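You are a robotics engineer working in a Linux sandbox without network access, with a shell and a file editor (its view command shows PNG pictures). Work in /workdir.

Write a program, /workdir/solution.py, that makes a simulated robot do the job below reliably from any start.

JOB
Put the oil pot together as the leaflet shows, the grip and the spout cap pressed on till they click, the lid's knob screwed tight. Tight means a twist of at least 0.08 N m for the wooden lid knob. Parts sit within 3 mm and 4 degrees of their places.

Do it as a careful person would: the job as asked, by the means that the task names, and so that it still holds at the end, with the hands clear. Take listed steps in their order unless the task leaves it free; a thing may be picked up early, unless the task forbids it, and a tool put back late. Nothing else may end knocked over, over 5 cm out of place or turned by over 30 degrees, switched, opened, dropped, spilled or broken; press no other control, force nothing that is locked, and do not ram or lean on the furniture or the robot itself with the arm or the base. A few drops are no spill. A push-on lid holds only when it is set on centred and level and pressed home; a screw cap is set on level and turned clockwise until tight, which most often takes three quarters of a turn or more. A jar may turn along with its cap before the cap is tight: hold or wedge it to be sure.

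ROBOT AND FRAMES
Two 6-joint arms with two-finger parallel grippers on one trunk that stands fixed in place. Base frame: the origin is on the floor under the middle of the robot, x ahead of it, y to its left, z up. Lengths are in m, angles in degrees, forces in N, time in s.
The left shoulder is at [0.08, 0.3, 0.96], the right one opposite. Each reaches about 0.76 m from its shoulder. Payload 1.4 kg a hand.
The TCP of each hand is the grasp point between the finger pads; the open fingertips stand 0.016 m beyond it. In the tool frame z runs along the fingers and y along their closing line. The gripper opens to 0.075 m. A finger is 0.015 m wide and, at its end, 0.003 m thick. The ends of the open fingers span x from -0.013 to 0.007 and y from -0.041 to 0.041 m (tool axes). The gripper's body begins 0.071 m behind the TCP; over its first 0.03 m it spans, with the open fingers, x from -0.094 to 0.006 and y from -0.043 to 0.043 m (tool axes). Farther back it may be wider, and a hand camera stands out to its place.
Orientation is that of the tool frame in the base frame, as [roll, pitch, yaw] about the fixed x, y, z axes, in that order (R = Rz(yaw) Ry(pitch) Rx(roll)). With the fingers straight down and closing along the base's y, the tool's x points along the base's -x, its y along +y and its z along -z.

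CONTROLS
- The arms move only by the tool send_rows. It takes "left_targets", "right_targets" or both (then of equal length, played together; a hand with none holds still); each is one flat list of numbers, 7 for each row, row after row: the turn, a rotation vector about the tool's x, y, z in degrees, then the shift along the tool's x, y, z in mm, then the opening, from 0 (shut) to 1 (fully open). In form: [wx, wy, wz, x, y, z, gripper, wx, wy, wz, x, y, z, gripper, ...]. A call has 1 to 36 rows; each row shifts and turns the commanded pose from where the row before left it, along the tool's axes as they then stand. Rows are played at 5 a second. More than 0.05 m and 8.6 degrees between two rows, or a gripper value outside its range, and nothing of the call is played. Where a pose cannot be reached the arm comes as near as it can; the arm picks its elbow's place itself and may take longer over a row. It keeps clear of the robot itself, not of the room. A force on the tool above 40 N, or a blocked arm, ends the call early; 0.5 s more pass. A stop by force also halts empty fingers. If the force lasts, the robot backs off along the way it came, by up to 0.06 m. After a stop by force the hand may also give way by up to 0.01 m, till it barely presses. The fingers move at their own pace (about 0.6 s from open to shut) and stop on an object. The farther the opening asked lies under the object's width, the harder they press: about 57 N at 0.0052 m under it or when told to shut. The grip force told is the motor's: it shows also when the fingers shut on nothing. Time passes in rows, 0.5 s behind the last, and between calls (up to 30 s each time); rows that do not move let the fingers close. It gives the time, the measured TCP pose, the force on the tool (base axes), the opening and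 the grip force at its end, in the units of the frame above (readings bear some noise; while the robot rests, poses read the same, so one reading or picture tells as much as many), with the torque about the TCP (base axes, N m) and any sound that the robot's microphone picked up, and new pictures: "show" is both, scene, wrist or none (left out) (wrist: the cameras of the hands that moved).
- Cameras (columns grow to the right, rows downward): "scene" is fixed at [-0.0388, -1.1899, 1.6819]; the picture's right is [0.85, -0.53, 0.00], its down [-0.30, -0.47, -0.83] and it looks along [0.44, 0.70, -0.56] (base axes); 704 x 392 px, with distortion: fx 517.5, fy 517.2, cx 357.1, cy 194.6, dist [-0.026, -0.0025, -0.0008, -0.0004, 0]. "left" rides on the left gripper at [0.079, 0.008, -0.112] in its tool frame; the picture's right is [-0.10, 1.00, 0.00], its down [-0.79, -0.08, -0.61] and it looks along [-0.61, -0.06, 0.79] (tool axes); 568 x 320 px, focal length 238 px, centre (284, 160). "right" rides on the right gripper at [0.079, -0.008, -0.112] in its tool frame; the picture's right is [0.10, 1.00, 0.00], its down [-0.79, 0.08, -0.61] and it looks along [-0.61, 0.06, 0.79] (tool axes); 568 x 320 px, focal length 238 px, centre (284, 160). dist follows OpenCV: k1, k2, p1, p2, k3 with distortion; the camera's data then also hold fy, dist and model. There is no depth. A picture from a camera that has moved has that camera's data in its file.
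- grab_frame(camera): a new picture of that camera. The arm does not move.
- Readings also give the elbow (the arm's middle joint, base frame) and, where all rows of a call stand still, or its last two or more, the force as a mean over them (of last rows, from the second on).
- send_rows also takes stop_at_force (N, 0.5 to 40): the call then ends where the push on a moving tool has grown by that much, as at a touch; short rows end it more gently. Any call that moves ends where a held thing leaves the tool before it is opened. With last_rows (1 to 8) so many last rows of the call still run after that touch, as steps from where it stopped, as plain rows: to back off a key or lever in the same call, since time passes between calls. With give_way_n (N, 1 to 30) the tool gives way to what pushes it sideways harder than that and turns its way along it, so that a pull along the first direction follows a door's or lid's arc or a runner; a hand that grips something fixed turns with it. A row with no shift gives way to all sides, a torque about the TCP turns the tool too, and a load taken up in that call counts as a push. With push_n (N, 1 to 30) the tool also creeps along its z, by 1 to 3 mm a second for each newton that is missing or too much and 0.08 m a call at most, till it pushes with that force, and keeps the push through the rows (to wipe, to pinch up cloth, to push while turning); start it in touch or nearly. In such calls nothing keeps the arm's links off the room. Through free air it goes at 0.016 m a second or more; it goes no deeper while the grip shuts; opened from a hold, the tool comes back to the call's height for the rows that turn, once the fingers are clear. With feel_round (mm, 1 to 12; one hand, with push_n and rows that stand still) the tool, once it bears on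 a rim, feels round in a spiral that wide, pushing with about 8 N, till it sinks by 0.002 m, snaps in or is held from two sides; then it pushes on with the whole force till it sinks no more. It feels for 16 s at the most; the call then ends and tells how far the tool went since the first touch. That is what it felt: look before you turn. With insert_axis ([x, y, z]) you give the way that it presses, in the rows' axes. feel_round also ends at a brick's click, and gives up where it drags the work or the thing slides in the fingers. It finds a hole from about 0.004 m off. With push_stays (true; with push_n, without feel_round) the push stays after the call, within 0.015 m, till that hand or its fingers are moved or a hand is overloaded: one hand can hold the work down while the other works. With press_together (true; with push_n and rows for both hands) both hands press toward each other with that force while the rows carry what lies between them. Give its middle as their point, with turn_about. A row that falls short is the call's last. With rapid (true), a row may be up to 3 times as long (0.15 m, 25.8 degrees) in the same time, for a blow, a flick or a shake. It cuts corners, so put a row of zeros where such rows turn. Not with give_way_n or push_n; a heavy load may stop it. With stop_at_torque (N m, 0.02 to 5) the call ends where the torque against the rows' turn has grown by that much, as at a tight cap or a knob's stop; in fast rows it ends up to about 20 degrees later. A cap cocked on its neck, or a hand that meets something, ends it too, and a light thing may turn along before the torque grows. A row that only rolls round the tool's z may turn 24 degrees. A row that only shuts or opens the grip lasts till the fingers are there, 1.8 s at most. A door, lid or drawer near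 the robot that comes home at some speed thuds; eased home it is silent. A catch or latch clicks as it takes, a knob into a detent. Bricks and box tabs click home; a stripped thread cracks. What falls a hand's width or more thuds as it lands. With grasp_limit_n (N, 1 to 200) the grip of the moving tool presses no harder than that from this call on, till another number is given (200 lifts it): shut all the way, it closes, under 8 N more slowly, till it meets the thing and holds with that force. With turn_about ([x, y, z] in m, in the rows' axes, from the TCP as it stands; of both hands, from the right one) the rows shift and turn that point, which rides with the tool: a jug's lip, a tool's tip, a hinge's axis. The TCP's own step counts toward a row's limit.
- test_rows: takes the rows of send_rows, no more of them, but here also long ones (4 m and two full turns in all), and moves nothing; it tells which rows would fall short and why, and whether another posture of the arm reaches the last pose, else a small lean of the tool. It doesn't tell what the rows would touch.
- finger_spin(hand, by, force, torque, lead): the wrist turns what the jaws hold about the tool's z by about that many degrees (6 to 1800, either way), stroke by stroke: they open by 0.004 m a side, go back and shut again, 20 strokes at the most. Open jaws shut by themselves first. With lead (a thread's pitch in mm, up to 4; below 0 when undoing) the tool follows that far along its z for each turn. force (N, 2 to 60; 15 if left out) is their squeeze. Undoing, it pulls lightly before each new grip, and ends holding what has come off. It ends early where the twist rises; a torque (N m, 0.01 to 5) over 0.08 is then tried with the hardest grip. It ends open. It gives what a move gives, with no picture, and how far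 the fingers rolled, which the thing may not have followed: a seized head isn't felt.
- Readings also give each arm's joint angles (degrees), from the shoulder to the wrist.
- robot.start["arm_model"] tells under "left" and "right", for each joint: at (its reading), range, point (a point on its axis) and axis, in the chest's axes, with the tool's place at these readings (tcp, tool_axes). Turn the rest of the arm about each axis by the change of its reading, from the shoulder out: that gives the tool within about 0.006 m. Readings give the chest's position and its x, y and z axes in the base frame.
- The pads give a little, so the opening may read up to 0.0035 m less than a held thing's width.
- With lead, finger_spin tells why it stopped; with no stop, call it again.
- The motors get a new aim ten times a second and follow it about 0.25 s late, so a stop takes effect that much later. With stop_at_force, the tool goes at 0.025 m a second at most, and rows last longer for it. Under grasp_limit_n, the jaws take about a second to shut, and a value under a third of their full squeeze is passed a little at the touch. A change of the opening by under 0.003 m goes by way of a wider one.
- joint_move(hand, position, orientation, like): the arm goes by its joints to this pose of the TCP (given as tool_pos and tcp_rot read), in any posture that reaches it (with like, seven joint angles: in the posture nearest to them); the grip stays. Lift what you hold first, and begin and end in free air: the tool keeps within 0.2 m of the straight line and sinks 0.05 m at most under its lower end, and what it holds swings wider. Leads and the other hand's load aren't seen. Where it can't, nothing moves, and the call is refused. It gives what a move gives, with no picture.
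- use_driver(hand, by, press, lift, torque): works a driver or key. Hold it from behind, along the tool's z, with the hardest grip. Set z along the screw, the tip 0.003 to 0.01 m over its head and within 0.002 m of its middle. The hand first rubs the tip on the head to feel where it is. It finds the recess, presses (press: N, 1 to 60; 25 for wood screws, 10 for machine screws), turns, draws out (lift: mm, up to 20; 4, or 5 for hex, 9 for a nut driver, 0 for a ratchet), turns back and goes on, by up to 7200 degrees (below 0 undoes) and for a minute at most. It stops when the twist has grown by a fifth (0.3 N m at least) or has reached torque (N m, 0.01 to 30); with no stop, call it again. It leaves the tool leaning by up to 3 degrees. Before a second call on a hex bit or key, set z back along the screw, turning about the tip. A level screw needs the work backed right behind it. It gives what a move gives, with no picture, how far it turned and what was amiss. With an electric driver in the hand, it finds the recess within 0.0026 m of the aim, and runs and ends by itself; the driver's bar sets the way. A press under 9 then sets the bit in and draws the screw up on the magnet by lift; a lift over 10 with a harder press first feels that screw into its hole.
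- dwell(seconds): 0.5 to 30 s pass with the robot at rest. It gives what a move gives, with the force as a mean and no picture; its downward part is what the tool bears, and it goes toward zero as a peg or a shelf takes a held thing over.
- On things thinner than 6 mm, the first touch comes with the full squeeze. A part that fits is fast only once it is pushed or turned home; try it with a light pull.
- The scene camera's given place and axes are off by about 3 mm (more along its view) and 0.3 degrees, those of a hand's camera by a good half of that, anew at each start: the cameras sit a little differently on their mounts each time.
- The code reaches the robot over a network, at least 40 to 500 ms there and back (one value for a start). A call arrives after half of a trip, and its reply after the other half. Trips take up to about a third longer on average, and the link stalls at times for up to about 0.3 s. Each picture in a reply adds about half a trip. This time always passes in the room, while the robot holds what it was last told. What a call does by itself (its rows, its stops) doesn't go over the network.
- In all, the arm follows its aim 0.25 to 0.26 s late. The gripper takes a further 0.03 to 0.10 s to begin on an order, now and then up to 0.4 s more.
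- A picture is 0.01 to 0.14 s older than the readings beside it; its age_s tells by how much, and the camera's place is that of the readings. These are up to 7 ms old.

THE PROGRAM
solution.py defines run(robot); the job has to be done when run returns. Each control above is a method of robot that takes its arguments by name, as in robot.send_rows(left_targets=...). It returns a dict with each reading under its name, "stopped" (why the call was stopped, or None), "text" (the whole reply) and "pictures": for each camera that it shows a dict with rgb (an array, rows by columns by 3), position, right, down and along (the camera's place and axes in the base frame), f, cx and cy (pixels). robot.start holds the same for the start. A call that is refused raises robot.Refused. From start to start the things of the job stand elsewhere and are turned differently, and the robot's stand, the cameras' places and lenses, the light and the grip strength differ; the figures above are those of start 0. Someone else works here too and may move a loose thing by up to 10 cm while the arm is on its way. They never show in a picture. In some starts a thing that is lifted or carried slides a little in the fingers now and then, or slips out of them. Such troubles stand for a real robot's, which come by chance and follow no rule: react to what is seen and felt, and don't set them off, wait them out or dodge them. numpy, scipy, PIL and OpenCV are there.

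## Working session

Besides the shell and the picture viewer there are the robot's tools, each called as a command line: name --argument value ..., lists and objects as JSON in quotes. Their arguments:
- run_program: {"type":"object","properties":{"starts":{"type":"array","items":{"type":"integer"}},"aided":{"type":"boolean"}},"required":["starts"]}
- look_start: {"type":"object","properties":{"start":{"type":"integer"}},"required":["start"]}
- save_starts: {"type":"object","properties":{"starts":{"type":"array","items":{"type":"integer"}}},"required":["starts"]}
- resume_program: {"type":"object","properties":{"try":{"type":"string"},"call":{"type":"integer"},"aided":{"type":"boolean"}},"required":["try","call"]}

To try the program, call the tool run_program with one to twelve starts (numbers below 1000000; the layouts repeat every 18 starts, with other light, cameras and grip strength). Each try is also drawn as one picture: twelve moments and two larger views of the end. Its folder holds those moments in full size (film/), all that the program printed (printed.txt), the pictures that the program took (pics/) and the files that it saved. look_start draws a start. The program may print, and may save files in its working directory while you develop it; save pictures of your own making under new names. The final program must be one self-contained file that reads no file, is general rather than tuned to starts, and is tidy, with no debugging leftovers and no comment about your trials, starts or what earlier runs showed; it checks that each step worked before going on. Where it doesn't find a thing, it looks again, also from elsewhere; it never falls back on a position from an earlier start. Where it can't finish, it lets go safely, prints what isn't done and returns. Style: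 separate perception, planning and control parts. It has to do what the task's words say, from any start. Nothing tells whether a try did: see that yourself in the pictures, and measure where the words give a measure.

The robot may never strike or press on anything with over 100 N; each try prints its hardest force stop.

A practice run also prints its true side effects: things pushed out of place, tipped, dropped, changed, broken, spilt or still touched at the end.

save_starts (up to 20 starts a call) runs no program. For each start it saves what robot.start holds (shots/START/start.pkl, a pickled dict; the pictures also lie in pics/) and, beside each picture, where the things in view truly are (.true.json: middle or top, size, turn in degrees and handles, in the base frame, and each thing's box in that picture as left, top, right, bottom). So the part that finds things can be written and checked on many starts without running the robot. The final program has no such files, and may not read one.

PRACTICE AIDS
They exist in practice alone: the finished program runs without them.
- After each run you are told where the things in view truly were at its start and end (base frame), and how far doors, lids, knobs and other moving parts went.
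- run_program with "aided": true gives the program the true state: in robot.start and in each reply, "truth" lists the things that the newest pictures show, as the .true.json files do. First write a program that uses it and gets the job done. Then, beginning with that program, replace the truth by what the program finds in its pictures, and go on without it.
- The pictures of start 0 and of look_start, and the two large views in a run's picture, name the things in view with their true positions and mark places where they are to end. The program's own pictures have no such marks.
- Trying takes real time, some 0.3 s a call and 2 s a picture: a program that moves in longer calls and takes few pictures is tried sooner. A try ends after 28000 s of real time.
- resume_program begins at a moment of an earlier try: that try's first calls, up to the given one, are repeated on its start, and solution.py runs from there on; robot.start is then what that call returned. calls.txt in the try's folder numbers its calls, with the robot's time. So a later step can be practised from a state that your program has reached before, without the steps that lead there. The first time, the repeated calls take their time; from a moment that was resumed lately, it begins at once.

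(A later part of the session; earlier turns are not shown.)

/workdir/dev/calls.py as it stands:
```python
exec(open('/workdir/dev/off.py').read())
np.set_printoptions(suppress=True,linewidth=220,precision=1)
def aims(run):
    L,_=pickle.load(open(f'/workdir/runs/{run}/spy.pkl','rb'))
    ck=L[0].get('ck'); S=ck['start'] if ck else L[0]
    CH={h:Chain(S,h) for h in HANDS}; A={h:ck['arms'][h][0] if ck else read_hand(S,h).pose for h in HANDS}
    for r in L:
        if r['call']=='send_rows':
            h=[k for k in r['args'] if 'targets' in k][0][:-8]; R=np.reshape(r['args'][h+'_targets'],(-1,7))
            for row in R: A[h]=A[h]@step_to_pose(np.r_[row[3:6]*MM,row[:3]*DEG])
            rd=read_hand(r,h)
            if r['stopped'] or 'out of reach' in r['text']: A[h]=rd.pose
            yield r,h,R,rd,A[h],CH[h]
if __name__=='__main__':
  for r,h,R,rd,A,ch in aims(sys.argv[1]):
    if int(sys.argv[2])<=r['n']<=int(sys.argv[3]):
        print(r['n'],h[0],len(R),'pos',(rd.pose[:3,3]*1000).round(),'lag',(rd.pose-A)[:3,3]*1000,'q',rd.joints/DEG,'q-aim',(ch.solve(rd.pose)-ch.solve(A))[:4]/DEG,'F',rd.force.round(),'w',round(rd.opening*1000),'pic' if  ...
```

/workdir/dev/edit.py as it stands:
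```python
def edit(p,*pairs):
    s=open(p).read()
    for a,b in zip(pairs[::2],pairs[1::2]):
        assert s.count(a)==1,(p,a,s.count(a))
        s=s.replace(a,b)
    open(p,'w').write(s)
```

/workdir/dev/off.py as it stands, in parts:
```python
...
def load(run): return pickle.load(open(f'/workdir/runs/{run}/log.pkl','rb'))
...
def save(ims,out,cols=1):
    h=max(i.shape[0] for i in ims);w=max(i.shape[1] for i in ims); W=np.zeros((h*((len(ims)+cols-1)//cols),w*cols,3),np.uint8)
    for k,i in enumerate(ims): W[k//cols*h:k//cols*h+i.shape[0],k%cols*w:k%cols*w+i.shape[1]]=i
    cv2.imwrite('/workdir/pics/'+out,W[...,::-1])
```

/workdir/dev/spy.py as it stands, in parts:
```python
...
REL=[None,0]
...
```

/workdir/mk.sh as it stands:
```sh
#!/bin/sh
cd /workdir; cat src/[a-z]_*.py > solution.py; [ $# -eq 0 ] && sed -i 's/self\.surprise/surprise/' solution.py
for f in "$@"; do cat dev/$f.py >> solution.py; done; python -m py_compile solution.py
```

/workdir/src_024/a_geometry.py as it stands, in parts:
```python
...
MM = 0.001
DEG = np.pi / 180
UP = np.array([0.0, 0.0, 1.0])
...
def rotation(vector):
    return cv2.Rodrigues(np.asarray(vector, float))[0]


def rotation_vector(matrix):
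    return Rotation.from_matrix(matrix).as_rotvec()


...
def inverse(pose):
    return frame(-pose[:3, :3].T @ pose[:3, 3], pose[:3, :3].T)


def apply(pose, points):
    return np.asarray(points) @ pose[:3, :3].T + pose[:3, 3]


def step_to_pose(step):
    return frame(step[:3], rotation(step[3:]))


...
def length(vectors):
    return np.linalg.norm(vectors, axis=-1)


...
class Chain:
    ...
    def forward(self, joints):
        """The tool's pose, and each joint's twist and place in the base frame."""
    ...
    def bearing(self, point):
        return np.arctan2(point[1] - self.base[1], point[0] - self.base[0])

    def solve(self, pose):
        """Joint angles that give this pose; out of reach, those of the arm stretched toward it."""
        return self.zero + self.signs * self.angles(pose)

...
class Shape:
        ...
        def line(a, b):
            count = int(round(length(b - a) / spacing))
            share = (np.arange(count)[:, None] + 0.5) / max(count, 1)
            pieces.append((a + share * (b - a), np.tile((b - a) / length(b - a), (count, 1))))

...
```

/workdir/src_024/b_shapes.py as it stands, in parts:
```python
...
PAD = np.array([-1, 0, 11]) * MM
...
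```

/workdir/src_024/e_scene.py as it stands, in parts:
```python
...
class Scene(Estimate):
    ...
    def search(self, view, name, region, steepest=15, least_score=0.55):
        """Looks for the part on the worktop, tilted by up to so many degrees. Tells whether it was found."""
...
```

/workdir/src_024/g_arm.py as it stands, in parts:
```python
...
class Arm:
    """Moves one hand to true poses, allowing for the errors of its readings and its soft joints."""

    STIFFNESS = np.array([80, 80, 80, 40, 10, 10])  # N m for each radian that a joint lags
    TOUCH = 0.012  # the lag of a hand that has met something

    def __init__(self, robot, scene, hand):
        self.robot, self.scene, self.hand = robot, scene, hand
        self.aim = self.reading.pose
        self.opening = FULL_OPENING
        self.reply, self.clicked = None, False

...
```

```bash
cd /workdir && export OMP_NUM_THREADS=1 && cat > dev/torq.py <<'EOF'
exec(open('/workdir/dev/calls.py').read().split("if __name__")[0])
np.set_printoptions(precision=2)
def th(r,n): return next((t for t in r.get('truth') or [] if t['name']==n),None)
def axis(t): return np.array(t['centre'])-rotation(UP*t['yaw']*DEG)@[.007,0,0]
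p0=None
for r,h,R,rd,A,ch in aims(sys.argv[1]):
    if int(sys.argv[2])<=r['n']<=int(sys.argv[3]):
        q=ch.solve(rd.pose); tau=(ch.solve(A)-q)*Arm.STIFFNESS
        tool,tw,_=ch.forward(q); p=apply(tool,PAD); b=ch.bearing(p); Rm=rotation(-UP*b)
        lev=lambda f: tw.T@np.r_[f,np.cross(p,f)]
        F=np.array(r[h+'_force']); M=np.array(r[h+'_moment']); tr=-tw.T@np.r_[F,M+np.cross(tool[:3,3],F)]
        if tau[1]>2: print(r['n'],len(R),'tau',tau[:5],'read',tr[:5],'F',-Rm@F,'M',-Rm@M,'down',lev(-UP)[1:4],'out',lev(Rm[0])[1:4])
EOF
python dev/torq.py 025_start209 414 484; python - <<'EOF'
import pickle
L,_=pickle.load(open('/workdir/runs/025_start209/spy.pkl','rb'))
for r in L:
    if r.get('stopped') and r['n']>373: print(r['n'],r['stopped'][:200], r['left_moment'], r['right_moment'],list(r['args']))
EOF
```

```text
417 5 tau [-0.1   3.23  1.97  1.52  0.49] read [-0.43  3.46  0.15 -1.41  0.85] F [11.91 -0.57 -5.8 ] M [ 0.04  0.26 -0.18] down [0.56 0.37 0.12] out [-0.01 -0.19 -0.2 ]
418 20 tau [-0.59  3.27  2.06  1.82 -0.45] read [ 1.93  1.82 -1.45 -2.47 -1.26] F [13.83  3.71 -3.3 ] M [ 0.2  -0.03 -0.1 ] down [0.55 0.36 0.11] out [-0.   -0.18 -0.2 ]
425 5 tau [-0.29  3.88  1.4   1.42  0.38] read [-0.52  1.74 -0.88 -1.8   0.74] F [10.66 -0.88 -3.2 ] M [-0.13 -0.07 -0.08] down [0.56 0.37 0.12] out [-0.   -0.19 -0.2 ]
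426 20 tau [-0.62  4.39 -0.08  2.74 -0.47] read [ 1.67  2.35 -0.4  -1.69 -1.2 ] F [ 9.82  3.18 -4.5 ] M [ 0.25 -0.19 -0.09] down [0.55 0.37 0.12] out [ 0.01 -0.18 -0.19]
434 5 tau [-0.23  4.14  0.68  2.04  0.41] read [1.5  6.33 5.2  2.27 0.01] F [ -5.29   2.52 -11.9 ] M [ 0.13 -0.22  0.08] down [0.56 0.37 0.12] out [ 0.   -0.19 -0.2 ]
441 10 tau [-0.03  6.43  4.44  3.33  0.08] read [-0.34  5.95  2.42  0.25  0.24] F [  9.38  -0.67 -10.4 ] M [0.1  0.16 0.03] down [0.56 0.43 0.18] out [ 0.   -0.23 -0.18]
442 14 tau [-0.21  6.07  4.68  3.67 -0.11] read [-0.36  5.98  2.83  0.5  -0.35] F [  7.52  -0.43 -10.7 ] M [ 0.32  0.05 -0.1 ] down [0.56 0.42 0.18] out [ 0.   -0.22 -0.18]
450 10 tau [-0.05  6.61  4.62  2.91  0.1 ] read [-0.14  7.84  4.74  1.37  0.11] F [  5.1   -0.25 -14.4 ] M [ 0.13 -0.15  0.  ] down [0.56 0.43 0.18] out [ 0.   -0.22 -0.18]
451 14 tau [-0.17  5.88  4.68  4.18 -0.1 ] read [ 0.31  6.27  3.62  1.02 -0.42] F [  4.97   0.77 -11.4 ] M [ 0.25 -0.04 -0.12] down [0.56 0.43 0.18] out [ 0.   -0.22 -0.18]
458 5 tau [0.06 2.49 4.24 0.36 0.39] read [-0.27  4.15  2.9   1.05  0.36] F [-0.96 -0.57 -7.4 ] M [0.15 0.02 0.07] down [0.56 0.37 0.12] out [-0.   -0.18 -0.2 ]
466 10 tau [0.16 6.43 4.46 3.16 0.06] read [0.43 8.08 4.23 0.88 0.02] F [  8.01   0.7  -14.8 ] M [ 0.13 -0.2   0.01] down [0.57 0.43 0.18] out [ 0.   -0.22 -0.18]
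467 14 tau [-0.24  5.67  5.18  3.65 -0.27] read [-0.14  5.91  2.63  0.35 -0.5 ] F [  8.1  -0.1 -10.5] M [ 0.34  0.05 -0.06] down [0.56 0.42 0.17] out [ 0.   -0.22 -0.18]
475 10 tau [-0.3   6.51  4.8   2.82  0.04] read [-0.25  6.49  2.14 -0.26  0.22] F [ 12.23  -0.21 -11.6 ] M [ 0.16 -0.05 -0.14] down [0.56 0.43 0.18] out [ 0.   -0.22 -0.18]
476 14 tau [-0.26  5.48  5.14  4.28 -0.13] read [-0.6   6.99  4.28  1.27 -0.17] F [  4.27  -0.83 -12.9 ] M [ 0.27 -0.18 -0.12] down [0.56 0.43 0.18] out [ 0.   -0.22 -0.18]
483 5 tau [0.07 3.79 1.62 1.4  0.39] read [-1.29  2.68 -0.53 -1.9   0.88] F [12.5  -2.45 -4.6 ] M [0.08 0.05 0.06] down [0.56 0.37 0.12] out [-0.   -0.18 -0.2 ]
435 stopped in row 4 (right hand): the torque grew by the amount asked; the commanded pose is now the measured one [-0.01, 0.01, 0.0] [0.07, -0.12, -0.03] ['right_targets', 'stop_at_torque']
459 stopped in row 4 (right hand): the torque grew by the amount asked; the commanded pose is now the measured one [-0.02, -0.02, -0.02] [0.07, -0.11, 0.01] ['right_targets', 'stop_at_torque']
484 stopped in row 4 (right hand): the torque grew by the amount asked; the commanded pose is now the measured one [0.04, -0.02, 0.01] [0.12, -0.11, 0.03] ['right_targets', 'stop_at_torque']
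546 stopped in row 2 (right hand): the torque grew by the amount asked; the commanded pose is now the measured one [-0.02, -0.01, 0.0] [0.1, -0.08, 0.01] ['right_targets', 'stop_at_torque']
583 stopped in row 5 (left hand): the torque grew by the amount asked; the commanded pose is now the measured one [-0.05, -0.09, 0.01] [0.02, 0.0, 0.0] ['left_targets', 'stop_at_torque']
599 stopped in row 6 (left hand): the torque grew by the amount asked; the commanded pose is now the measured one [0.01, -0.09, 0.05] [0.0, -0.02, 0.02] ['left_targets', 'stop_at_torque']
```

```bash
cd /workdir; grep -l -i "stiff" dev/*.py; export OMP_NUM_THREADS=1; cat > dev/stiff2.py <<'EOF'
exec(open('/workdir/dev/calls.py').read().split("if __name__")[0])
np.set_printoptions(precision=2)
D=[]
for run in sys.argv[1:]:
  prev={}
  for r,h,R,rd,A,ch in aims(run):
    q=ch.solve(rd.pose); dq=(ch.solve(A)-q)
    tool,tw,_=ch.forward(q)
    F=np.array(r[h+'_force']); M=np.array(r[h+'_moment']); tr=-tw.T@np.r_[F,M+np.cross(tool[:3,3],F)]
    if not r['stopped'] and h in prev: D.append(np.r_[dq,tr,q-prev[h]])
    prev[h]=q
D=np.array(D); np.save('/workdir/dev/stiff2.npy',D)
import PIL.Image,PIL.ImageDraw
im=PIL.Image.new('RGB',(1200,800),'white'); d=PIL.ImageDraw.Draw(im)
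for i in range(6):
    x0,y0=200+400*(i%3),200+400*(i//3); sx=190/np.abs(D[:,i]).max(); sy=190/np.abs(D[:,6+i]).max()
    d.line([x0-190,y0,x0+190,y0],'gray'); d.line([x0,y0-190,x0,y0+190],'gray'); d.text((x0-190,y0-190),f'j{i} dq {190/sx/DEG:.1f}deg tau {190/sy:.1f}','black')
    for K,c in ((10,'green'),(40,'orange'),(80,'red')):
        e=min(190/sx,190/sy/K); d.line([x0-e*sx,y0+K*e*sy,x0+e*sx,y0-K*e*sy],c)
    for r in D: d.point((x0+r[i]*sx,y0-r[6+i]*sy),'blue')
im.save('/workdir/pics/stiff2.png')
EOF
python dev/stiff2.py 022_start100 022_start105 022_start107 022_start108 022_start109 022_start6 025_start209 025_start210 023_start24 023_start42
```

```text
dev/torq.py
```

View /workdir/pics/stiff2.png

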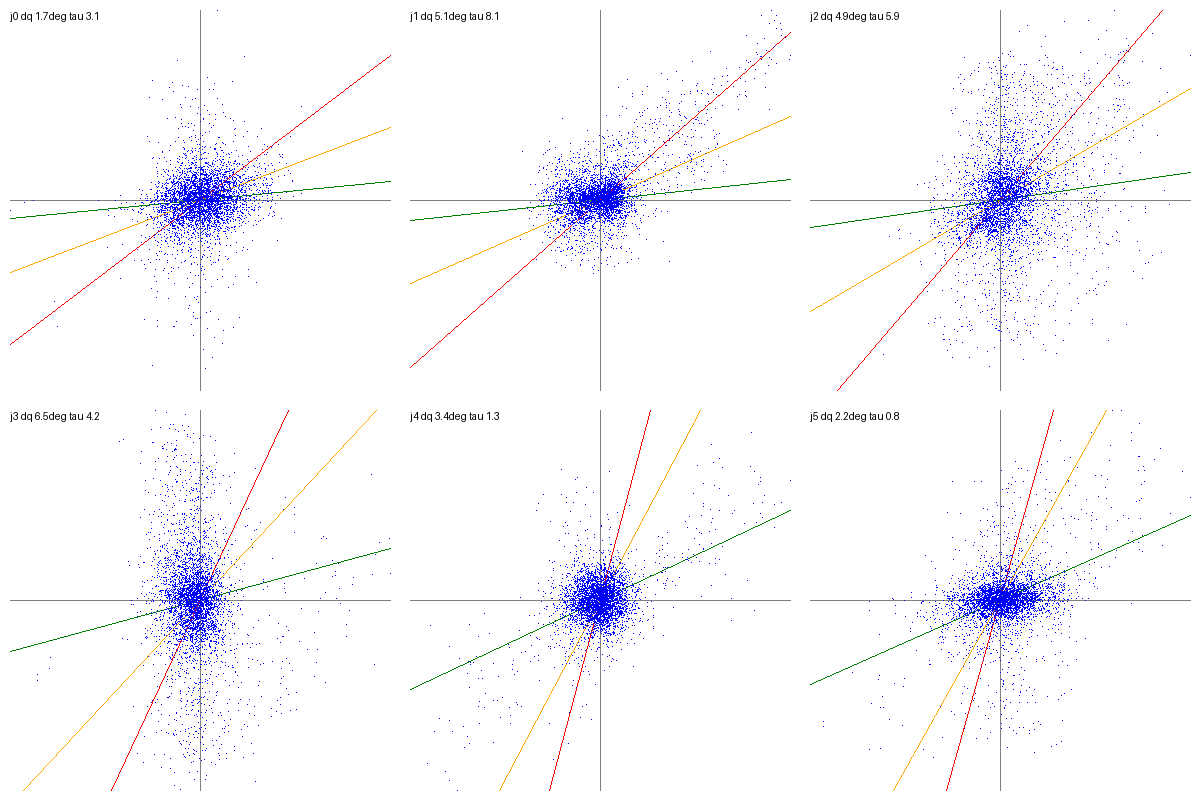

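```bash
cd /workdir && python - <<'EOF'
import numpy as np
D=np.load('dev/stiff2.npy'); DEG=np.pi/180
for i,t in ((1,2.5),(2,2.5),(3,3),(3,4),(4,1.8),(5,1.3)):
    m=np.abs(D[:,i])>t*DEG; s=np.sign(D[m,i]); print(i,m.sum(),(D[m,6+i]*s).mean()/np.abs(D[m,i]).mean(), (D[m,6+i]*s).std()/np.sqrt(m.sum())/np.abs(D[m,i]).mean())
EOF
python - <<'EOF'
exec(open('/workdir/dev/edit.py').read())
edit('/workdir/src/g_arm.py','[80, 80, 80, 40, 10, 10]','[80, 80, 80, 10, 10, 10]')
EOF
cd /workdir; echo /workdir/runs/025_start209/ck_373.pkl > dev/resume.txt; ./mk.sh spy; cat dev/edit.py; sed -n 372,376p runs/025_start209/calls.txt | cut -c1-100
```

```text
1 123 70.24295365001531 2.8557222001628517
2 131 26.702773040602395 3.6944344455246165
3 50 1.162317288265357 2.3360097543623963
3 33 5.993543975976662 1.9249761556531833
4 91 14.01823674963048 0.741705588547516
5 48 15.59870306350457 1.0464990516615464
def edit(p,*pairs):
    s=open(p).read()
    for a,b in zip(pairs[::2],pairs[1::2]):
        assert s.count(a)==1,(p,a,s.count(a))
        s=s.replace(a,b)
    open(p,'w').write(s)
372 671.1 s send_rows
373 672.0 s send_rows
374 678.1 s send_rows
375 679.9 s send_rows
376 680.7 s send_rows
```

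resume_program --try "025_start209" --call 373 --aided true

```text
start 209: the program ran to its end; ended at 1263 s after 308 calls; force stops 0; side effects: none; picture: runs/026_start209/film.png
truly, at the start (base frame, m): oil pot middle [0.55, -0.007, 0.838], turned -90.0 degrees; filter cup middle [0.559, 0.195, 0.827], turned -90.0 degrees; charcoal cartridge middle [0.429, -0.212, 0.809], turned 175.0 degrees; mesh strainer middle [0.549, -0.205, 0.8], turned -90.0 degrees; oil pot lid middle [0.465, 0.392, 0.805], turned -68.0 degrees; wooden lid knob middle [0.568, -0.422, 0.795], turned 153.0 degrees; wooden grip middle [0.436, 0.057, 0.821], turned 72.0 degrees; spout cap middle [0.396, -0.002, 0.789], turned -60.0 degrees; chilli middle [0.695, -0.3, 0.813], turned -96.0 degrees; green prep board middle [0.52, 0.0, 0.784], turned -90.0 degrees; chilli middle [0.735, -0.3, 0.812], turned -82.0 degrees; wooden board middle [0.8, -0.295, 0.791], turned 0.0 degrees; dry goods cupboard door middle [0.419, -0.246, 0.448], turned to 0.0 degrees (shut 0.0, open 108.0)
truly, at the end (base frame, m): oil pot middle [0.553, -0.006, 0.838], turned -91.0 degrees; filter cup middle [0.553, 0.003, 0.871], turned -177.0 degrees; mesh strainer middle [0.54, 0.002, 0.9], turned -90.0 degrees; oil pot lid middle [0.553, 0.001, 0.924], turned -117.0 degrees; wooden lid knob middle [0.553, 0.001, 0.945], turned -108.0 degrees; wooden grip middle [0.551, -0.096, 0.843], turned 40.0 degrees; spout cap middle [0.555, 0.085, 0.879], turned -36.0 degrees
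truly, parts that move: dry goods cupboard door turns from 0 (shut) to 108 (open) degrees: 0 at the start, 0 to 0 on the way, 0 at the end; right knob of the stove turns from 0 (shut) to 160 (open) degrees: 0 at the start, 0 to 0 on the way, 0 at the end; top drawer slides from 0 (shut) to 475 (open) mm: 0 at the start, 0 to 0 on the way, 0 at the end; second drawer slides from 0 (shut) to 475 (open) mm: 0 at the start, 0 to 0 on the way, 0 at the end; third drawer slides from 0 (shut) to 475 (open) mm: 0 at the start, 0 to 0 on the way, 0 at the end
Done: find the parts.
Done: put the grip on.
Done: put the cap on.
Done: put the cup on.
Done: put the cartridge on.
Done: put the strainer on.
Done: put the lid on.
Done: put the knob on.
Setback: stopped in row 14 (right hand): the arm was blocked; the commanded pose is now the measured one.
Setback: stopped in row 13 (left hand): the arm was blocked; the commanded pose is now the measured one.
Setback: the fingers do not get round the knob.
Setback: stopped in row 14 (left hand): the arm was blocked; the commanded pose is now the measured one.
Done: screw the knob tight.
Done: set the strainer and the lid straight.
The oil pot is put together.
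```

```bash
cd /workdir && export OMP_NUM_THREADS=1 && cat > dev/scr.sh <<'EOF'
#!/bin/sh
grep -E "before|twist|CHECKP|SETBACK" /workdir/runs/$1/trace.txt | sed -n '/step 8/,$p' | cut -c1-215 | sed 's/knobz[^l]*lid/lid/; s/ cup TRUE.*inhand/ ih/; s/str TRUE\[[^]]*\]/str/; s/ [0-9]*s [0-9]*r//; s/before//; s/ t0//g' | awk '/REL/{b=$0;next} /twist/{sub(/^.*twist/,""); sub(/shift.*/,""); print b, $0; next} {print}' | sed 's/  */ /g'
EOF
chmod +x dev/scr.sh; dev/scr.sh 026_start209; python dev/strokes.py 026_start209; python - <<'EOF'
import pickle
L,_=pickle.load(open('/workdir/runs/026_start209/spy.pkl','rb'))
for r in L:
    if r.get('stopped'): print(r['n'],r['stopped'][:80])
EOF
```

```text
[373] CHECKPOINT step 8
[387] REL 0 lidyaw -109.0 lid [-0.5 0.3] TRUE[-1. -1. 1.2] str y1 ih [11.9 0.3 19.8] 96 stop False 
[395] REL -96 lidyaw -109.0 lid [-0. -0.2] TRUE[-1. -1. 1.2] str y1 ih [11.6 0.5 21.1] 96 stop False 
[404] REL -191 lidyaw -109.0 lid [-0.1 0.2] TRUE[-1. 0. 0.2] str y1 ih [10.7 0.3 21.2] 96 stop True 
[416] SETBACK <run_path>.Setback: stopped in row 14 (right hand): the arm was blocked; the commanded pose is now the measured one
[418] CHECKPOINT rec
[432] REL -238 lidyaw -106.0 lid [0.4 0.4] TRUE[0. 1. 1.2] str y2 ih [10.1 -0. 19.9] 96 stop False 
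[441] REL -333 lidyaw -106.0 lid [0.1 0.3] TRUE[0. 1. 1.2] str y2 ih [10.7 -0.3 20.3] 96 stop False 
[450] REL -427 lidyaw -107.0 lid [-0.9 0.9] TRUE[-1. 1. 1.2] str y2 ih [ 9.3 0.2 21.6] 96 stop False 
[458] REL -520 lidyaw -108.0 lid [-1.7 1.3] TRUE[-2. 2. 1.2] str y2 ih [10.8 0.1 21.5] 96 stop False 
[468] REL -615 lidyaw -108.0 lid [-1.8 1.7] TRUE[-2. 3. 1.2] str y2 ih [11.2 -0.1 22.8] 96 stop False 
[478] REL -709 lidyaw -109.0 lid [-1.8 2.1] TRUE[-2. 3. 1.2] str y2 ih [12.3 0.2 24.3] 96 stop False 
[486] REL -801 lidyaw -110.0 lid [-2.4 2.3] TRUE[-3. 2. 0.2] str y2 ih [13.4 0.1 22.6] 96 stop False 
[494] REL -896 lidyaw -110.0 lid [-2.7 2.7] TRUE[-3. 3. 1.2] str y2 ih [13.8 -0.1 22.5] 96 stop False 
[503] REL -989 lidyaw -111.0 lid [-3.2 3.2] TRUE[-3. 3. 1.2] str y1 ih [12.9 0.1 23.3] 96 stop True 
[516] SETBACK <run_path>.Setback: stopped in row 13 (left hand): the arm was blocked; the commanded pose is now the measured one
[516] CHECKPOINT rec
[528] SETBACK <run_path>.Setback: the fingers do not get round the knob
[532] CHECKPOINT rec
[554] REL -1062 lidyaw -110.0 lid [-1.3 2.2] TRUE[-1. 1.9 1.2] str y4 ih [14.3 0.2 22.3] 108 stop True 
[567] SETBACK <run_path>.Setback: stopped in row 14 (left hand): the arm was blocked; the commanded pose is now the measured one
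[570] CHECKPOINT rec
[585] REL -1069 lidyaw -107.0 lid [-2.7 -0.8] TRUE[-3. -1.2 1.2] str y4 ih [11.6 -0.1 22.6] 84 stop True 
[591] REL -1071 lidyaw -106.0 lid [-2.2 -1.2] TRUE[-2. -0.2 1.2] str y4 ih [ 1.8 0.1 16. ] 26 stop False 
[598] REL -1080 lidyaw -116.0 lid [-4.6 -0.9] TRUE[-5. -1.2 0.2] str y4 ih [-5. 0.3 16.8] 20 stop True 
[603] CHECKPOINT step 9
[613] CHECKPOINT slide
[644] CHECKPOINT slide
[679] CHECKPOINT step 10
start209 r 7 10 press F [ 0.1  0.2 -7.7] lid [0.6 2.3] end F [ 4.1  1.  -5.2] lid [1.1 2.4] pot [0.1 0.1 0. ]
start209 r 13 1 press F [  1.1  -0.3 -14.3] lid [0.1 2.3] end F [ -0.3   0.8 -12.8] lid [1.  1.7] pot [0. 0. 0.]
406 stopped in row 6 (right hand): the torque grew by the amount asked; the commande
414 stopped in row 14 (right hand): the arm was blocked; the commanded pose is now t
505 stopped in row 17 (left hand): the torque grew by the amount asked; the commande
513 stopped in row 13 (left hand): the arm was blocked; the commanded pose is now th
556 stopped in row 3 (left hand): the torque grew by the amount asked; the commanded
564 stopped in row 14 (left hand): the arm was blocked; the commanded pose is now th
587 stopped in row 2 (right hand): the torque grew by the amount asked; the commande
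600 stopped in row 3 (right hand): the torque grew by the amount asked; the commande
```

```bash
cd /workdir && export OMP_NUM_THREADS=1 && cat > /tmp/blk.py <<'EOF'
exec(open('/workdir/dev/calls.py').read().split("if __name__")[0])
for run in sys.argv[1:]:
  prev={}
  for r,h,R,rd,A,ch in aims(run):
    if h in prev:
        B=prev[h]
        for row in R: B=B@step_to_pose(np.r_[row[3:6]*MM,row[:3]*DEG])
        if ('blocked' in (r['stopped'] or '')) or (not r['stopped'] and length((B-rd.pose)[:3,3])>0.1):
            print(run,r['n'],len(R),'lag',round(length((B-rd.pose)[:3,3])*1000),'ang',round(length(rotation_vector((inverse(B)@rd.pose)[:3,:3]))/DEG),'dq',(ch.solve(B)-ch.solve(rd.pose))/DEG,'q',rd.joints/DEG,'t',round(r['time_s']-t,1),(r['stopped'] or '')[:20])
    prev[h]=A; t=r['time_s']
EOF
python /tmp/blk.py 026_start209 025_start209 022_start100 022_start6 023_start24 023_start42 | cut -c1-200 | head -40
```

```text
026_start209 413 14 lag 111 ang 20 dq [ 0.1  4.4  4.4 10.9  0.6  0.7] q [ 30.5  30.8  81.7  16.1  80.3 -10.1] t 3.6 
026_start209 414 14 lag 122 ang 22 dq [ 0.3  4.8  4.2 13.2 -1.7  1.7] q [ 36.7  30.   82.2  14.1 104.4  10.4] t 3.9 stopped in row 14 (r
026_start209 513 13 lag 118 ang 22 dq [ 0.1  5.7  2.6 13.8 -1.5  0. ] q [ 34.7  32.4  79.7  16.9 103.1   8.2] t 4.0 stopped in row 13 (l
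026_start209 564 14 lag 127 ang 23 dq [-0.1  5.6  3.4 14.  -1.2 -0. ] q [ 35.1  29.9  86.5   8.1 104.    7.3] t 4.1 stopped in row 14 (l
026_start209 592 13 lag 101 ang 18 dq [0.1 4.6 3.5 9.9 0.4 0.4] q [ 31.3  36.7  71.5  26.8  82.  -10. ] t 3.5 
026_start209 599 14 lag 108 ang 22 dq [-0.1  5.9  0.1 15.7  0.2 -0.2] q [32.3 32.1 82.9 14.9 84.8 -6.6] t 3.7 
```

```bash
cd /workdir && for r in $(ls runs | grep -E '^02[235]_'); do echo -n "$r: "; grep "  press" runs/$r/trace.txt | awk -F'|' '{n=NF; s=$NF; sub(/^.*press/,"",s); printf "[%d:%s] ", n, s}'; echo; done | cut -c1-200
```

```text
022_start100: [1: ] [1: 0.8,2.6,1.0 L45 F7] 
022_start105: [1: ] [5: -1.6,-2.2,2.0 L33 F7] 
022_start107: [1: ] [6: 1.9,1.0,2.0 L37 F11] 
022_start108: [1: ] [5: 1.9,1.9,-0.0 L32 F9] 
022_start109: [1: ] [5: -0.9,-1.7,2.2 L33 F10] 
022_start120: [1: ] [4: -1.3,-1.9,2.8 L32 F8] 
022_start132: [2: 2.1,0.6,3.3 L15 F5] 
022_start135: [1: ] [6: -2.1,-2.1,2.0 L23 F10] 
022_start147: [1: ] [6: -0.8,1.7,2.6 L32 F12] 
022_start152: [1: ] [6: 1.0,-2.3,1.8 L42 F11] 
022_start5: [1: ] [6: -2.2,-3.1,1.2 L32 F8] 
022_start6: [1: ] [2: 2.0,6.3,-0.8 L69 F8] 
023_start122: [1: ] [5: 3.4,0.1,1.5 L56 F12] 
023_start132: [1: ] [5: 2.0,3.3,0.3 L65 F10] 
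023_start148: [1: ] [6: 2.0,1.6,1.8 L48 F13] 
023_start150: [1: ] [5: 2.0,3.5,-1.1 L64 F8] 
023_start24: [1: ] [4: 1.9,3.6,0.3 L54 F9] 
023_start42: [1: ] [6: -0.4,3.0,-0.3 L68 F8] 
025_start202: [1: ] [5: 1.2,1.7,2.1 L47 F9] 
025_start206: [1: ] [6: 0.7,-1.8,2.1 L41 F11] 
025_start208: [1: ] 
025_start209: [1: ] [6: -0.9,-2.0,1.7 L43 F11] 
025_start210: [1: ] [5: -0.5,-1.1,1.8 L38 F10] 
```

```bash
cd /workdir && export OMP_NUM_THREADS=1 && awk -F'[][ ]' '$2>=570 && $2<=603' runs/026_start209/trace.txt | cut -c1-170 | grep -v before; python dev/calls.py 026_start209 584 602 | cut -c1-170
```

```text
[570 1048s 1499r]   backoff left [527.5   8.6 979. ]
[570 1048s 1499r]   backoff right [ 284.3 -381.5  999.2]
[570 1048s 1499r] CHECKPOINT rec
[571 1055s 1507r]   travel left [285.4 382.2 999. ] q [-19.  -3. 101.  75.  94.  -3.] err [ 0.5 -4.1 -7.8 -1.6 -1.7  0.7]
[573 1062s 1514r]   travel right [544.3  -5.9 985.2] q [34. 35. 66. 30. 93.  0.] err [-0.1 -1.8  3.9 -0.1 -0.5 -0. ]
[574 1063s 1516r] look 25 right pot?.00/0/.0/.0/-1 cup+.86/12/.0/.0/0 knob+.92/57/.8/1.0/2 cap?.29/5/.7/.1/-1 lid+.90/128/1.0/.8/3
[576 1065s 1520r] look 26 right cup+1.00/14/.0/.0/0 knob+.90/54/.8/1.0/0 cap?.31/4/.7/.1/-1 lid+.92/131/1.0/.8/1
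[580 1069s 1524r]   sink 0.7 0.0,0.9,3.5 L-6 F0 | 0.6,-0.9,1.8 L-5 F1 | 0.2,-0.7,0.7 L-5 F0
[580 1069s 1524r]   settle right [-0.2  0.7 -0.7  0.1  0.   0.2]
[581 1070s 1526r]   fingers right 49.8 -> 49.5 0.1
[583 1073s 1529r]   settle right [ 0.4 -0.7 -0.2 -0.  -0.2  0. ]
[584 1075s 1534r]   fingers right 0.0 -> 32.6 35.0
[585 1076s 1537r] look 27 right cup+.52/31/1.0/.1/3 knob+.78/38/.9/1.0/5 lid+.88/176/1.0/.9/3
[587 1078s 1547r]   TEXT {'stop_at_torque': 0.05} stopped in row 2 (right hand): the torque grew by the amount asked; the commanded pose is now the measured one
[587 1079s 1547r]   twist 84 stop True shift [ 2.4 -5. ]
[588 1080s 1548r]   fingers right 49.8 -> 49.5 0.0
[589 1082s 1550r]   settle right [ 0.8  1.2 13.4  1.  -2.3  0. ]
[590 1083s 1554r]   fingers right 0.0 -> 32.2 39.3
[591 1084s 1557r] look 28 right pot?.30/11/.0/.0/-1 cup+.89/72/1.0/.4/16 knob+.84/41/1.0/1.0/7 lid+.69/124/1.0/.9/11
[594 1093s 1591r]   twist 26 stop False shift [ 3.6 -4.1]
[595 1093s 1594r]   TEXT {} right hand out of reach, approached as far as the arm can: row 1 (row 1: the arm can't take that pose from this posture; short by 0.0 m and 3.
[595 1095s 1594r]   fingers right 49.8 -> 50.0 0.1
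[596 1096s 1596r]   settle right [ 6.2 -0.7 19.8 -0.3  0.4 -0. ]
[597 1098s 1601r]   fingers right 0.0 -> 31.4 37.9
[598 1099s 1604r] look 29 right pot?.31/20/.0/.0/-1 cup+.64/53/1.0/.4/25 knob+.61/28/1.0/1.0/6 lid+.70/121/1.0/.9/13
[600 1102s 1617r]   TEXT {'stop_at_torque': 0.08} stopped in row 3 (right hand): the torque grew by the amount asked; the commanded pose is now the measured one
[600 1103s 1617r]   twist 20 stop True shift [ 2.7 -5. ]
[601 1104s 1620r]   fingers right 43.8 -> 43.7 0.3
[603 1108s 1623r] CHECKPOINT step 9
584 r 2 pos [548.   7. 968.] lag [ -5.7   3.5 -11.6] q [ 26.4  45.   53.2  43.6  60.5 -38.6] q-aim [0.4 0.7 0.6 0.2] F [3. 1. 2.] w 33  
585 r 1 pos [548.   7. 968.] lag [ -5.7   3.5 -11.6] q [ 26.4  45.   53.2  43.6  60.5 -38.6] q-aim [0.4 0.7 0.6 0.2] F [2. 1. 1.] w 33 pic 
586 r 6 pos [548.   8. 965.] lag [11.5 16.6 33.5] q [ 26.5  45.1  53.5  43.5  60.5 -38.4] q-aim [ 0.5 -2.2 -0.4 -4.7] F [5. 2. 8.] w 33  
587 r 17 pos [548.   9. 976.] lag [0. 0. 0.] q [ 26.7  43.   55.6  41.1  61.  -37.5] q-aim [0. 0. 0. 0.] F [-9. -4. -4.] w 33  stopped in row 2 (right hand): the torque g
588 r 2 pos [547.   9. 967.] lag [-0.6 -0.3 -9. ] q [ 26.7  44.4  54.6  42.4  61.  -37.5] q-aim [ 0.   1.4 -1.1  1.3] F [-7. -3. -2.] w 50  
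589 r 5 pos [541.   9. 960.] lag [ -1.   -0.4 -14.5] q [ 31.2  36.5  70.7  26.6  82.  -10.6] q-aim [-0.1  2.1 -1.6  2. ] F [8. 4. 2.] w 50  
590 r 2 pos [541.  10. 960.] lag [ -1.5  -0.1 -14.2] q [ 31.3  36.1  71.6  25.8  82.3 -10.5] q-aim [ 0.1  1.7 -0.8  1.3] F [-1. -1.  0.] w 32  
591 r 1 pos [541.  10. 960.] lag [ -1.5  -0.1 -14.2] q [ 31.3  36.1  71.6  25.8  82.3 -10.5] q-aim [ 0.1  1.7 -0.8  1.3] F [-1. -1. -0.] w 32 pic 
592 r 13 pos [537.   8. 952.] lag [49.1 30.5 82.3] q [ 31.3  36.7  71.5  26.8  82.  -10. ] q-aim [-0.1 -4.6 -3.5 -9.9] F [-1. -0. 14.] w 32  
593 r 14 pos [534.  13. 952.] lag [45.7 33.4 81.4] q [ 35.5  36.9  71.2  27.1 100.3  11.7] q-aim [ 0.  -4.7 -3.4 -9.8] F [ 1. -0. 13.] w 32  
594 r 10 pos [537.  13. 958.] lag [4.5 1.3 9.9] q [ 35.5  36.9  70.1  27.5 100.8  11.8] q-aim [ 0.  -0.2 -1.1 -0.1] F [9. 7. 6.] w 32  
595 r 2 pos [538.  13. 958.] lag [0. 0. 0.] q [ 35.5  36.9  70.5  27.2 100.9  11.6] q-aim [0. 0. 0. 0.] F [2. 1. 1.] w 50  
596 r 4 pos [535.  10. 955.] lag [ -6.    0.3 -19.6] q [32.3 32.9 79.6 18.  85.1 -7.8] q-aim [ 0.4 -1.1  6.4 -5.9] F [ 0.  1. -0.] w 50  
597 r 2 pos [535.   9. 955.] lag [ -6.   -1.1 -19.1] q [32.2 32.9 79.2 18.6 85.3 -7.7] q-aim [ 0.3 -1.1  6.1 -5.3] F [1. 0. 0.] w 31  
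598 r 1 pos [535.   9. 955.] lag [ -6.   -1.1 -19.1] q [32.2 32.9 79.2 18.6 85.3 -7.7] q-aim [ 0.3 -1.1  6.1 -5.3] F [1. 1. 1.] w 31 pic 
599 r 14 pos [531.  10. 947.] lag [53.6 36.3 86. ] q [32.3 32.1 82.9 14.9 84.8 -6.6] q-aim [  0.1  -5.9  -0.1 -15.7] F [-2. -2. 16.] w 31  
600 r 14 pos [536.   9. 956.] lag [0. 0. 0.] q [32.2 31.4 83.2 13.4 85.8 -5.3] q-aim [0. 0. 0. 0.] F [-3. -3.  0.] w 31  stopped in row 3 (right hand): the torque grew by
601 r 2 pos [533.   9. 954.] lag [-2.5 -0.7 -2.2] q [32.2 31.4 83.2 14.2 85.7 -5.3] q-aim [ 0.   0.  -0.1  0.9] F [-3. -2. -0.] w 44  
602 r 5 pos [531.   9. 974.] lag [ -4.1  -0.1 -12.3] q [32.4 31.2 77.9 21.  85.6 -5.3] q-aim [ 0.2  1.  -0.   1.2] F [-2. -2. -1.] w 44  
```

```bash
cd /workdir && grep -h "out of reach" runs/0[12]*/trace.txt | sed 's/^.*TEXT//' | cut -c1-420 | tail -8; grep -c "out of reach" runs/02*/trace.txt | grep -v ":0"
```

```text
    raise Setback(f"the {self.hand} hand was stopped ({self.reply['stopped'] or 'out of reach'})")
<run_path>.Setback: the right hand was stopped (out of reach)
 {} right hand out of reach, approached as far as the arm can: row 1 (row 1: the arm is stretched; short by 0.003 m and 0.0 degrees)
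 {} right hand out of reach, approached as far as the arm can: row 2 (row 2: the arm is stretched; short by 0.005 m and 2.0 degrees)
 {} right hand out of reach, approached as far as the arm can: row 2 (row 2: the arm is stretched; short by 0.007 m and 3.0 degrees)
 {} right hand out of reach, approached as far as the arm can: row 1 (row 1: joint 4 at its end (1 is at the shoulder); short by 0.02 m and 0.0 degrees)
 {} right hand out of reach, approached as far as the arm can: row 1 (row 1: joint 4 at its end (1 is at the shoulder); short by 0.019 m and 0.0 degrees)
 {} right hand out of reach, approached as far as the arm can: row 1 (row 1: the arm can't take that pose from this posture; short by 0.0 m and 3.0 degrees)
runs/022_start132/trace.txt:2
runs/023_start148/trace.txt:2
runs/026_start209/trace.txt:1
```

```bash
cd /workdir && sed -n '/step 9/,$p' runs/025_start209/trace.txt | grep -E "look|turn|SITS str|SLID" | cut -c1-190; python - <<'EOF'
import re,glob
for f in sorted(glob.glob('/workdir/runs/02[25]_*/trace.txt')+glob.glob('/workdir/runs/018_*/trace.txt')):
    L=open(f).read().split('\n'); out=[]
    for i,l in enumerate(L):
        m=re.search(r'inspected (lid|strainer) (\d)',l)
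        if m:
            looks=[x for x in L[:i] if ' look ' in x][-max(int(m[2]),1):]
            out.append(m[1][0]+m[2]+':'+''.join('G' if 'grip+' in x and 'cap+' in x else 'g' if 'grip+' in x else 'c' if 'cap+' in x else '-' if 'grip-' in x or 'cap-' in x else '.' for x in looks))
    print(f.split('/')[3],*out)
EOF
```

```text
[604 1090s 2235r] look 120 left pot?.12/11/.0/.0/-1 cup?.65/53/.5/.3/-1 grip-.27/17/.8/1.0/-1 knob+.94/44/.9/.9/13 cap-.22/11/.5/.8/-1 lid+.87/125/1.0/.9/4
[606 1094s 2239r] look 121 left pot?.35/16/.9/.3/-1 cup+.60/50/.9/.3/8 grip-.24/17/.5/.7/-1 knob+.85/51/.9/1.0/4 cap?.09/1/.3/.7/-1 lid+.91/134/1.0/.9/1
[608 1099s 2244r] look 122 left pot?.73/11/.0/.0/-1 cup+.74/50/1.0/.2/8 knob+.58/26/1.0/.7/1 lid+.84/132/1.0/.9/6
[611 1110s 2254r] look 123 right pot?.46/11/1.0/.2/-1 cup+.66/37/.8/.3/1 knob+.91/40/.9/1.0/0 cap-.00/0/.0/.5/-1 lid+.95/135/1.0/.9/3
[611 1110s 2254r]    SITS strainer [-4.2  4.4  0.2  0.4 -0.2  1.9] TRUE[-0.3  3.7  0.1] t0 y4
[611 1110s 2255r]   turn strainer True 4 [22.4  2. ] err[-5.3 -3.8 -0.1] tilt 0.6/0 yaw -0.7
[611 1110s 2255r]    SITS strainer [ -4.2   4.4   0.2   0.4  -0.1 -19.8] TRUE[-0.3  3.7  0.1] t0 y4
[611 1110s 2255r] SLIDE strainer [561.3  20.  887.8]
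[614 1124s 2266r] look 124 left pot+.69/82/.9/.5/26 cup+.90/77/1.0/.2/9 grip-.00/0/.2/1.0/-1 knob+.83/35/1.0/1.0/3 cap-.04/2/.2/1.0/-1 lid+.87/45/1.0/.5/2
[616 1126s 2268r] look 125 left pot+.76/84/1.0/.6/5 cup+.88/78/.8/.2/4 grip-.03/2/.3/1.0/-1 knob+.88/38/.9/1.0/1 cap-.02/1/.2/1.0/-1 lid+.96/48/1.0/.5/1
[627 1139s 2292r] SLID True strainer [559.   20.4 887.6]
[629 1142s 2295r] look 126 left pot?.39/16/1.0/.2/-1 cup+.99/74/.9/.3/1 grip-.00/0/.1/.8/-1 knob+.92/55/.9/1.0/2 cap-.10/5/.3/.8/-1 lid+.89/129/1.0/.9/3
[631 1146s 2298r] look 127 left pot+.88/14/1.0/.2/3 cup+.88/86/.9/.3/4 grip-.15/9/.5/.5/-1 knob+.82/47/.9/1.0/1 cap-.27/7/.2/.8/-1 lid+.95/147/1.0/.9/5
[633 1152s 2304r] look 128 left pot+.72/13/.0/.0/1 cup+.69/84/.9/.4/12 knob+.61/20/1.0/.9/11 lid+.81/130/1.0/.9/9
[636 1163s 2313r] look 129 right pot?.33/9/1.0/.2/-1 cup+.76/59/.8/.3/1 knob+.78/38/.9/1.0/1 cap?.00/0/.0/.3/-1 lid+.98/147/1.0/.9/3
[636 1163s 2313r]    SITS strainer [-0.6 -1.3  0.4  0.3 -0.1  0.9] TRUE[ 0.7 -1.4  0.1] t0 y23
[636 1163s 2315r]   turn strainer True 4 [42.5  2. ] err[-3.6 -3.8  0.2] tilt 0.5/0 yaw 0.5
[636 1163s 2315r]    SITS strainer [-0.6 -1.3  0.4  0.3 -0.1  1.6] TRUE[ 0.7 -1.4  0.1] t0 y23
[638 1170s 2321r]    SITS strainer [-0.6 -1.3  0.4  0.3 -0.1  1.6] TRUE[ 0.7 -1.4  0.1] t0 y23
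018_start10 s2:.. l4:GgG. l4:GgG. l4:Ggc. l4:Ggc. l4:Ggc. l4:Ggc. l4:Ggc. l4:Ggc. l4:Ggc. l4:Ggc. l4:GgG. l4:Ggc. l4:Ggc. l4:Ggc. l4:Ggc. l4:Ggc.
018_start11 s2:-. l4:..GG l4:..GG l4:..GG
018_start13 s2:.. l4:..GG l4:g.GG
018_start14 s2:GG l4:GGg. l4:GGg. l4:GG..
018_start16 s2:GG l4:GG.c l4:GG.c l4:GG..
018_start17 s2:gG l4:GG.g l4:GG..
018_start2 s2:GG l4:Gc.. l4:Gc..
018_start3 s2:.. l4:..Gc l4:..Gc
018_start4 s2:.c l4:g... l4:c.c. l4:c.c.
018_start5
018_start6
018_start7 s2:Gg l4:GG.. l4:GG..
022_start100 s2:.. l4:G... l4:G... l4:g...
022_start105 s2:G. l4:G.GG l4:g.GG l4:g.GG
022_start107 s2:gG l4:GG..
022_start108 s2:g. l4:Ggc. l4:Ggc.
022_start109 s2:GG l4:GG.c l4:GG.c l4:GG.c
022_start120 s2:G. l4:G.GG l4:G.GG l4:G.Gg
022_start132
022_start135 s2:GG l4:GG.c l4:GG.c l4:GG.c
022_start147 s2:.. l4:..Gc l4:..gc
022_start152 s2:G. l4:G.Gg l4:G.GG l4:G.Gg l4:G.Gg
022_start5 s2:G. l4:G.GG l4:G.GG l4:G.GG
022_start6 s2:.c l4:.g.. l4:.G.g
025_start202 s2:c. l4:.c.G l4:.c.G l4:.c.G l4:.c.G
025_start206 s2:G. l4:G.GG l4:G.GG l4:G.Gg l4:G.Gg
025_start208
025_start209 s2:g. l4:--.- l4:--..
025_start210 s2:G. l4:g.GG l4:g.Gg l4:g.Gg l4:G.Gg
```

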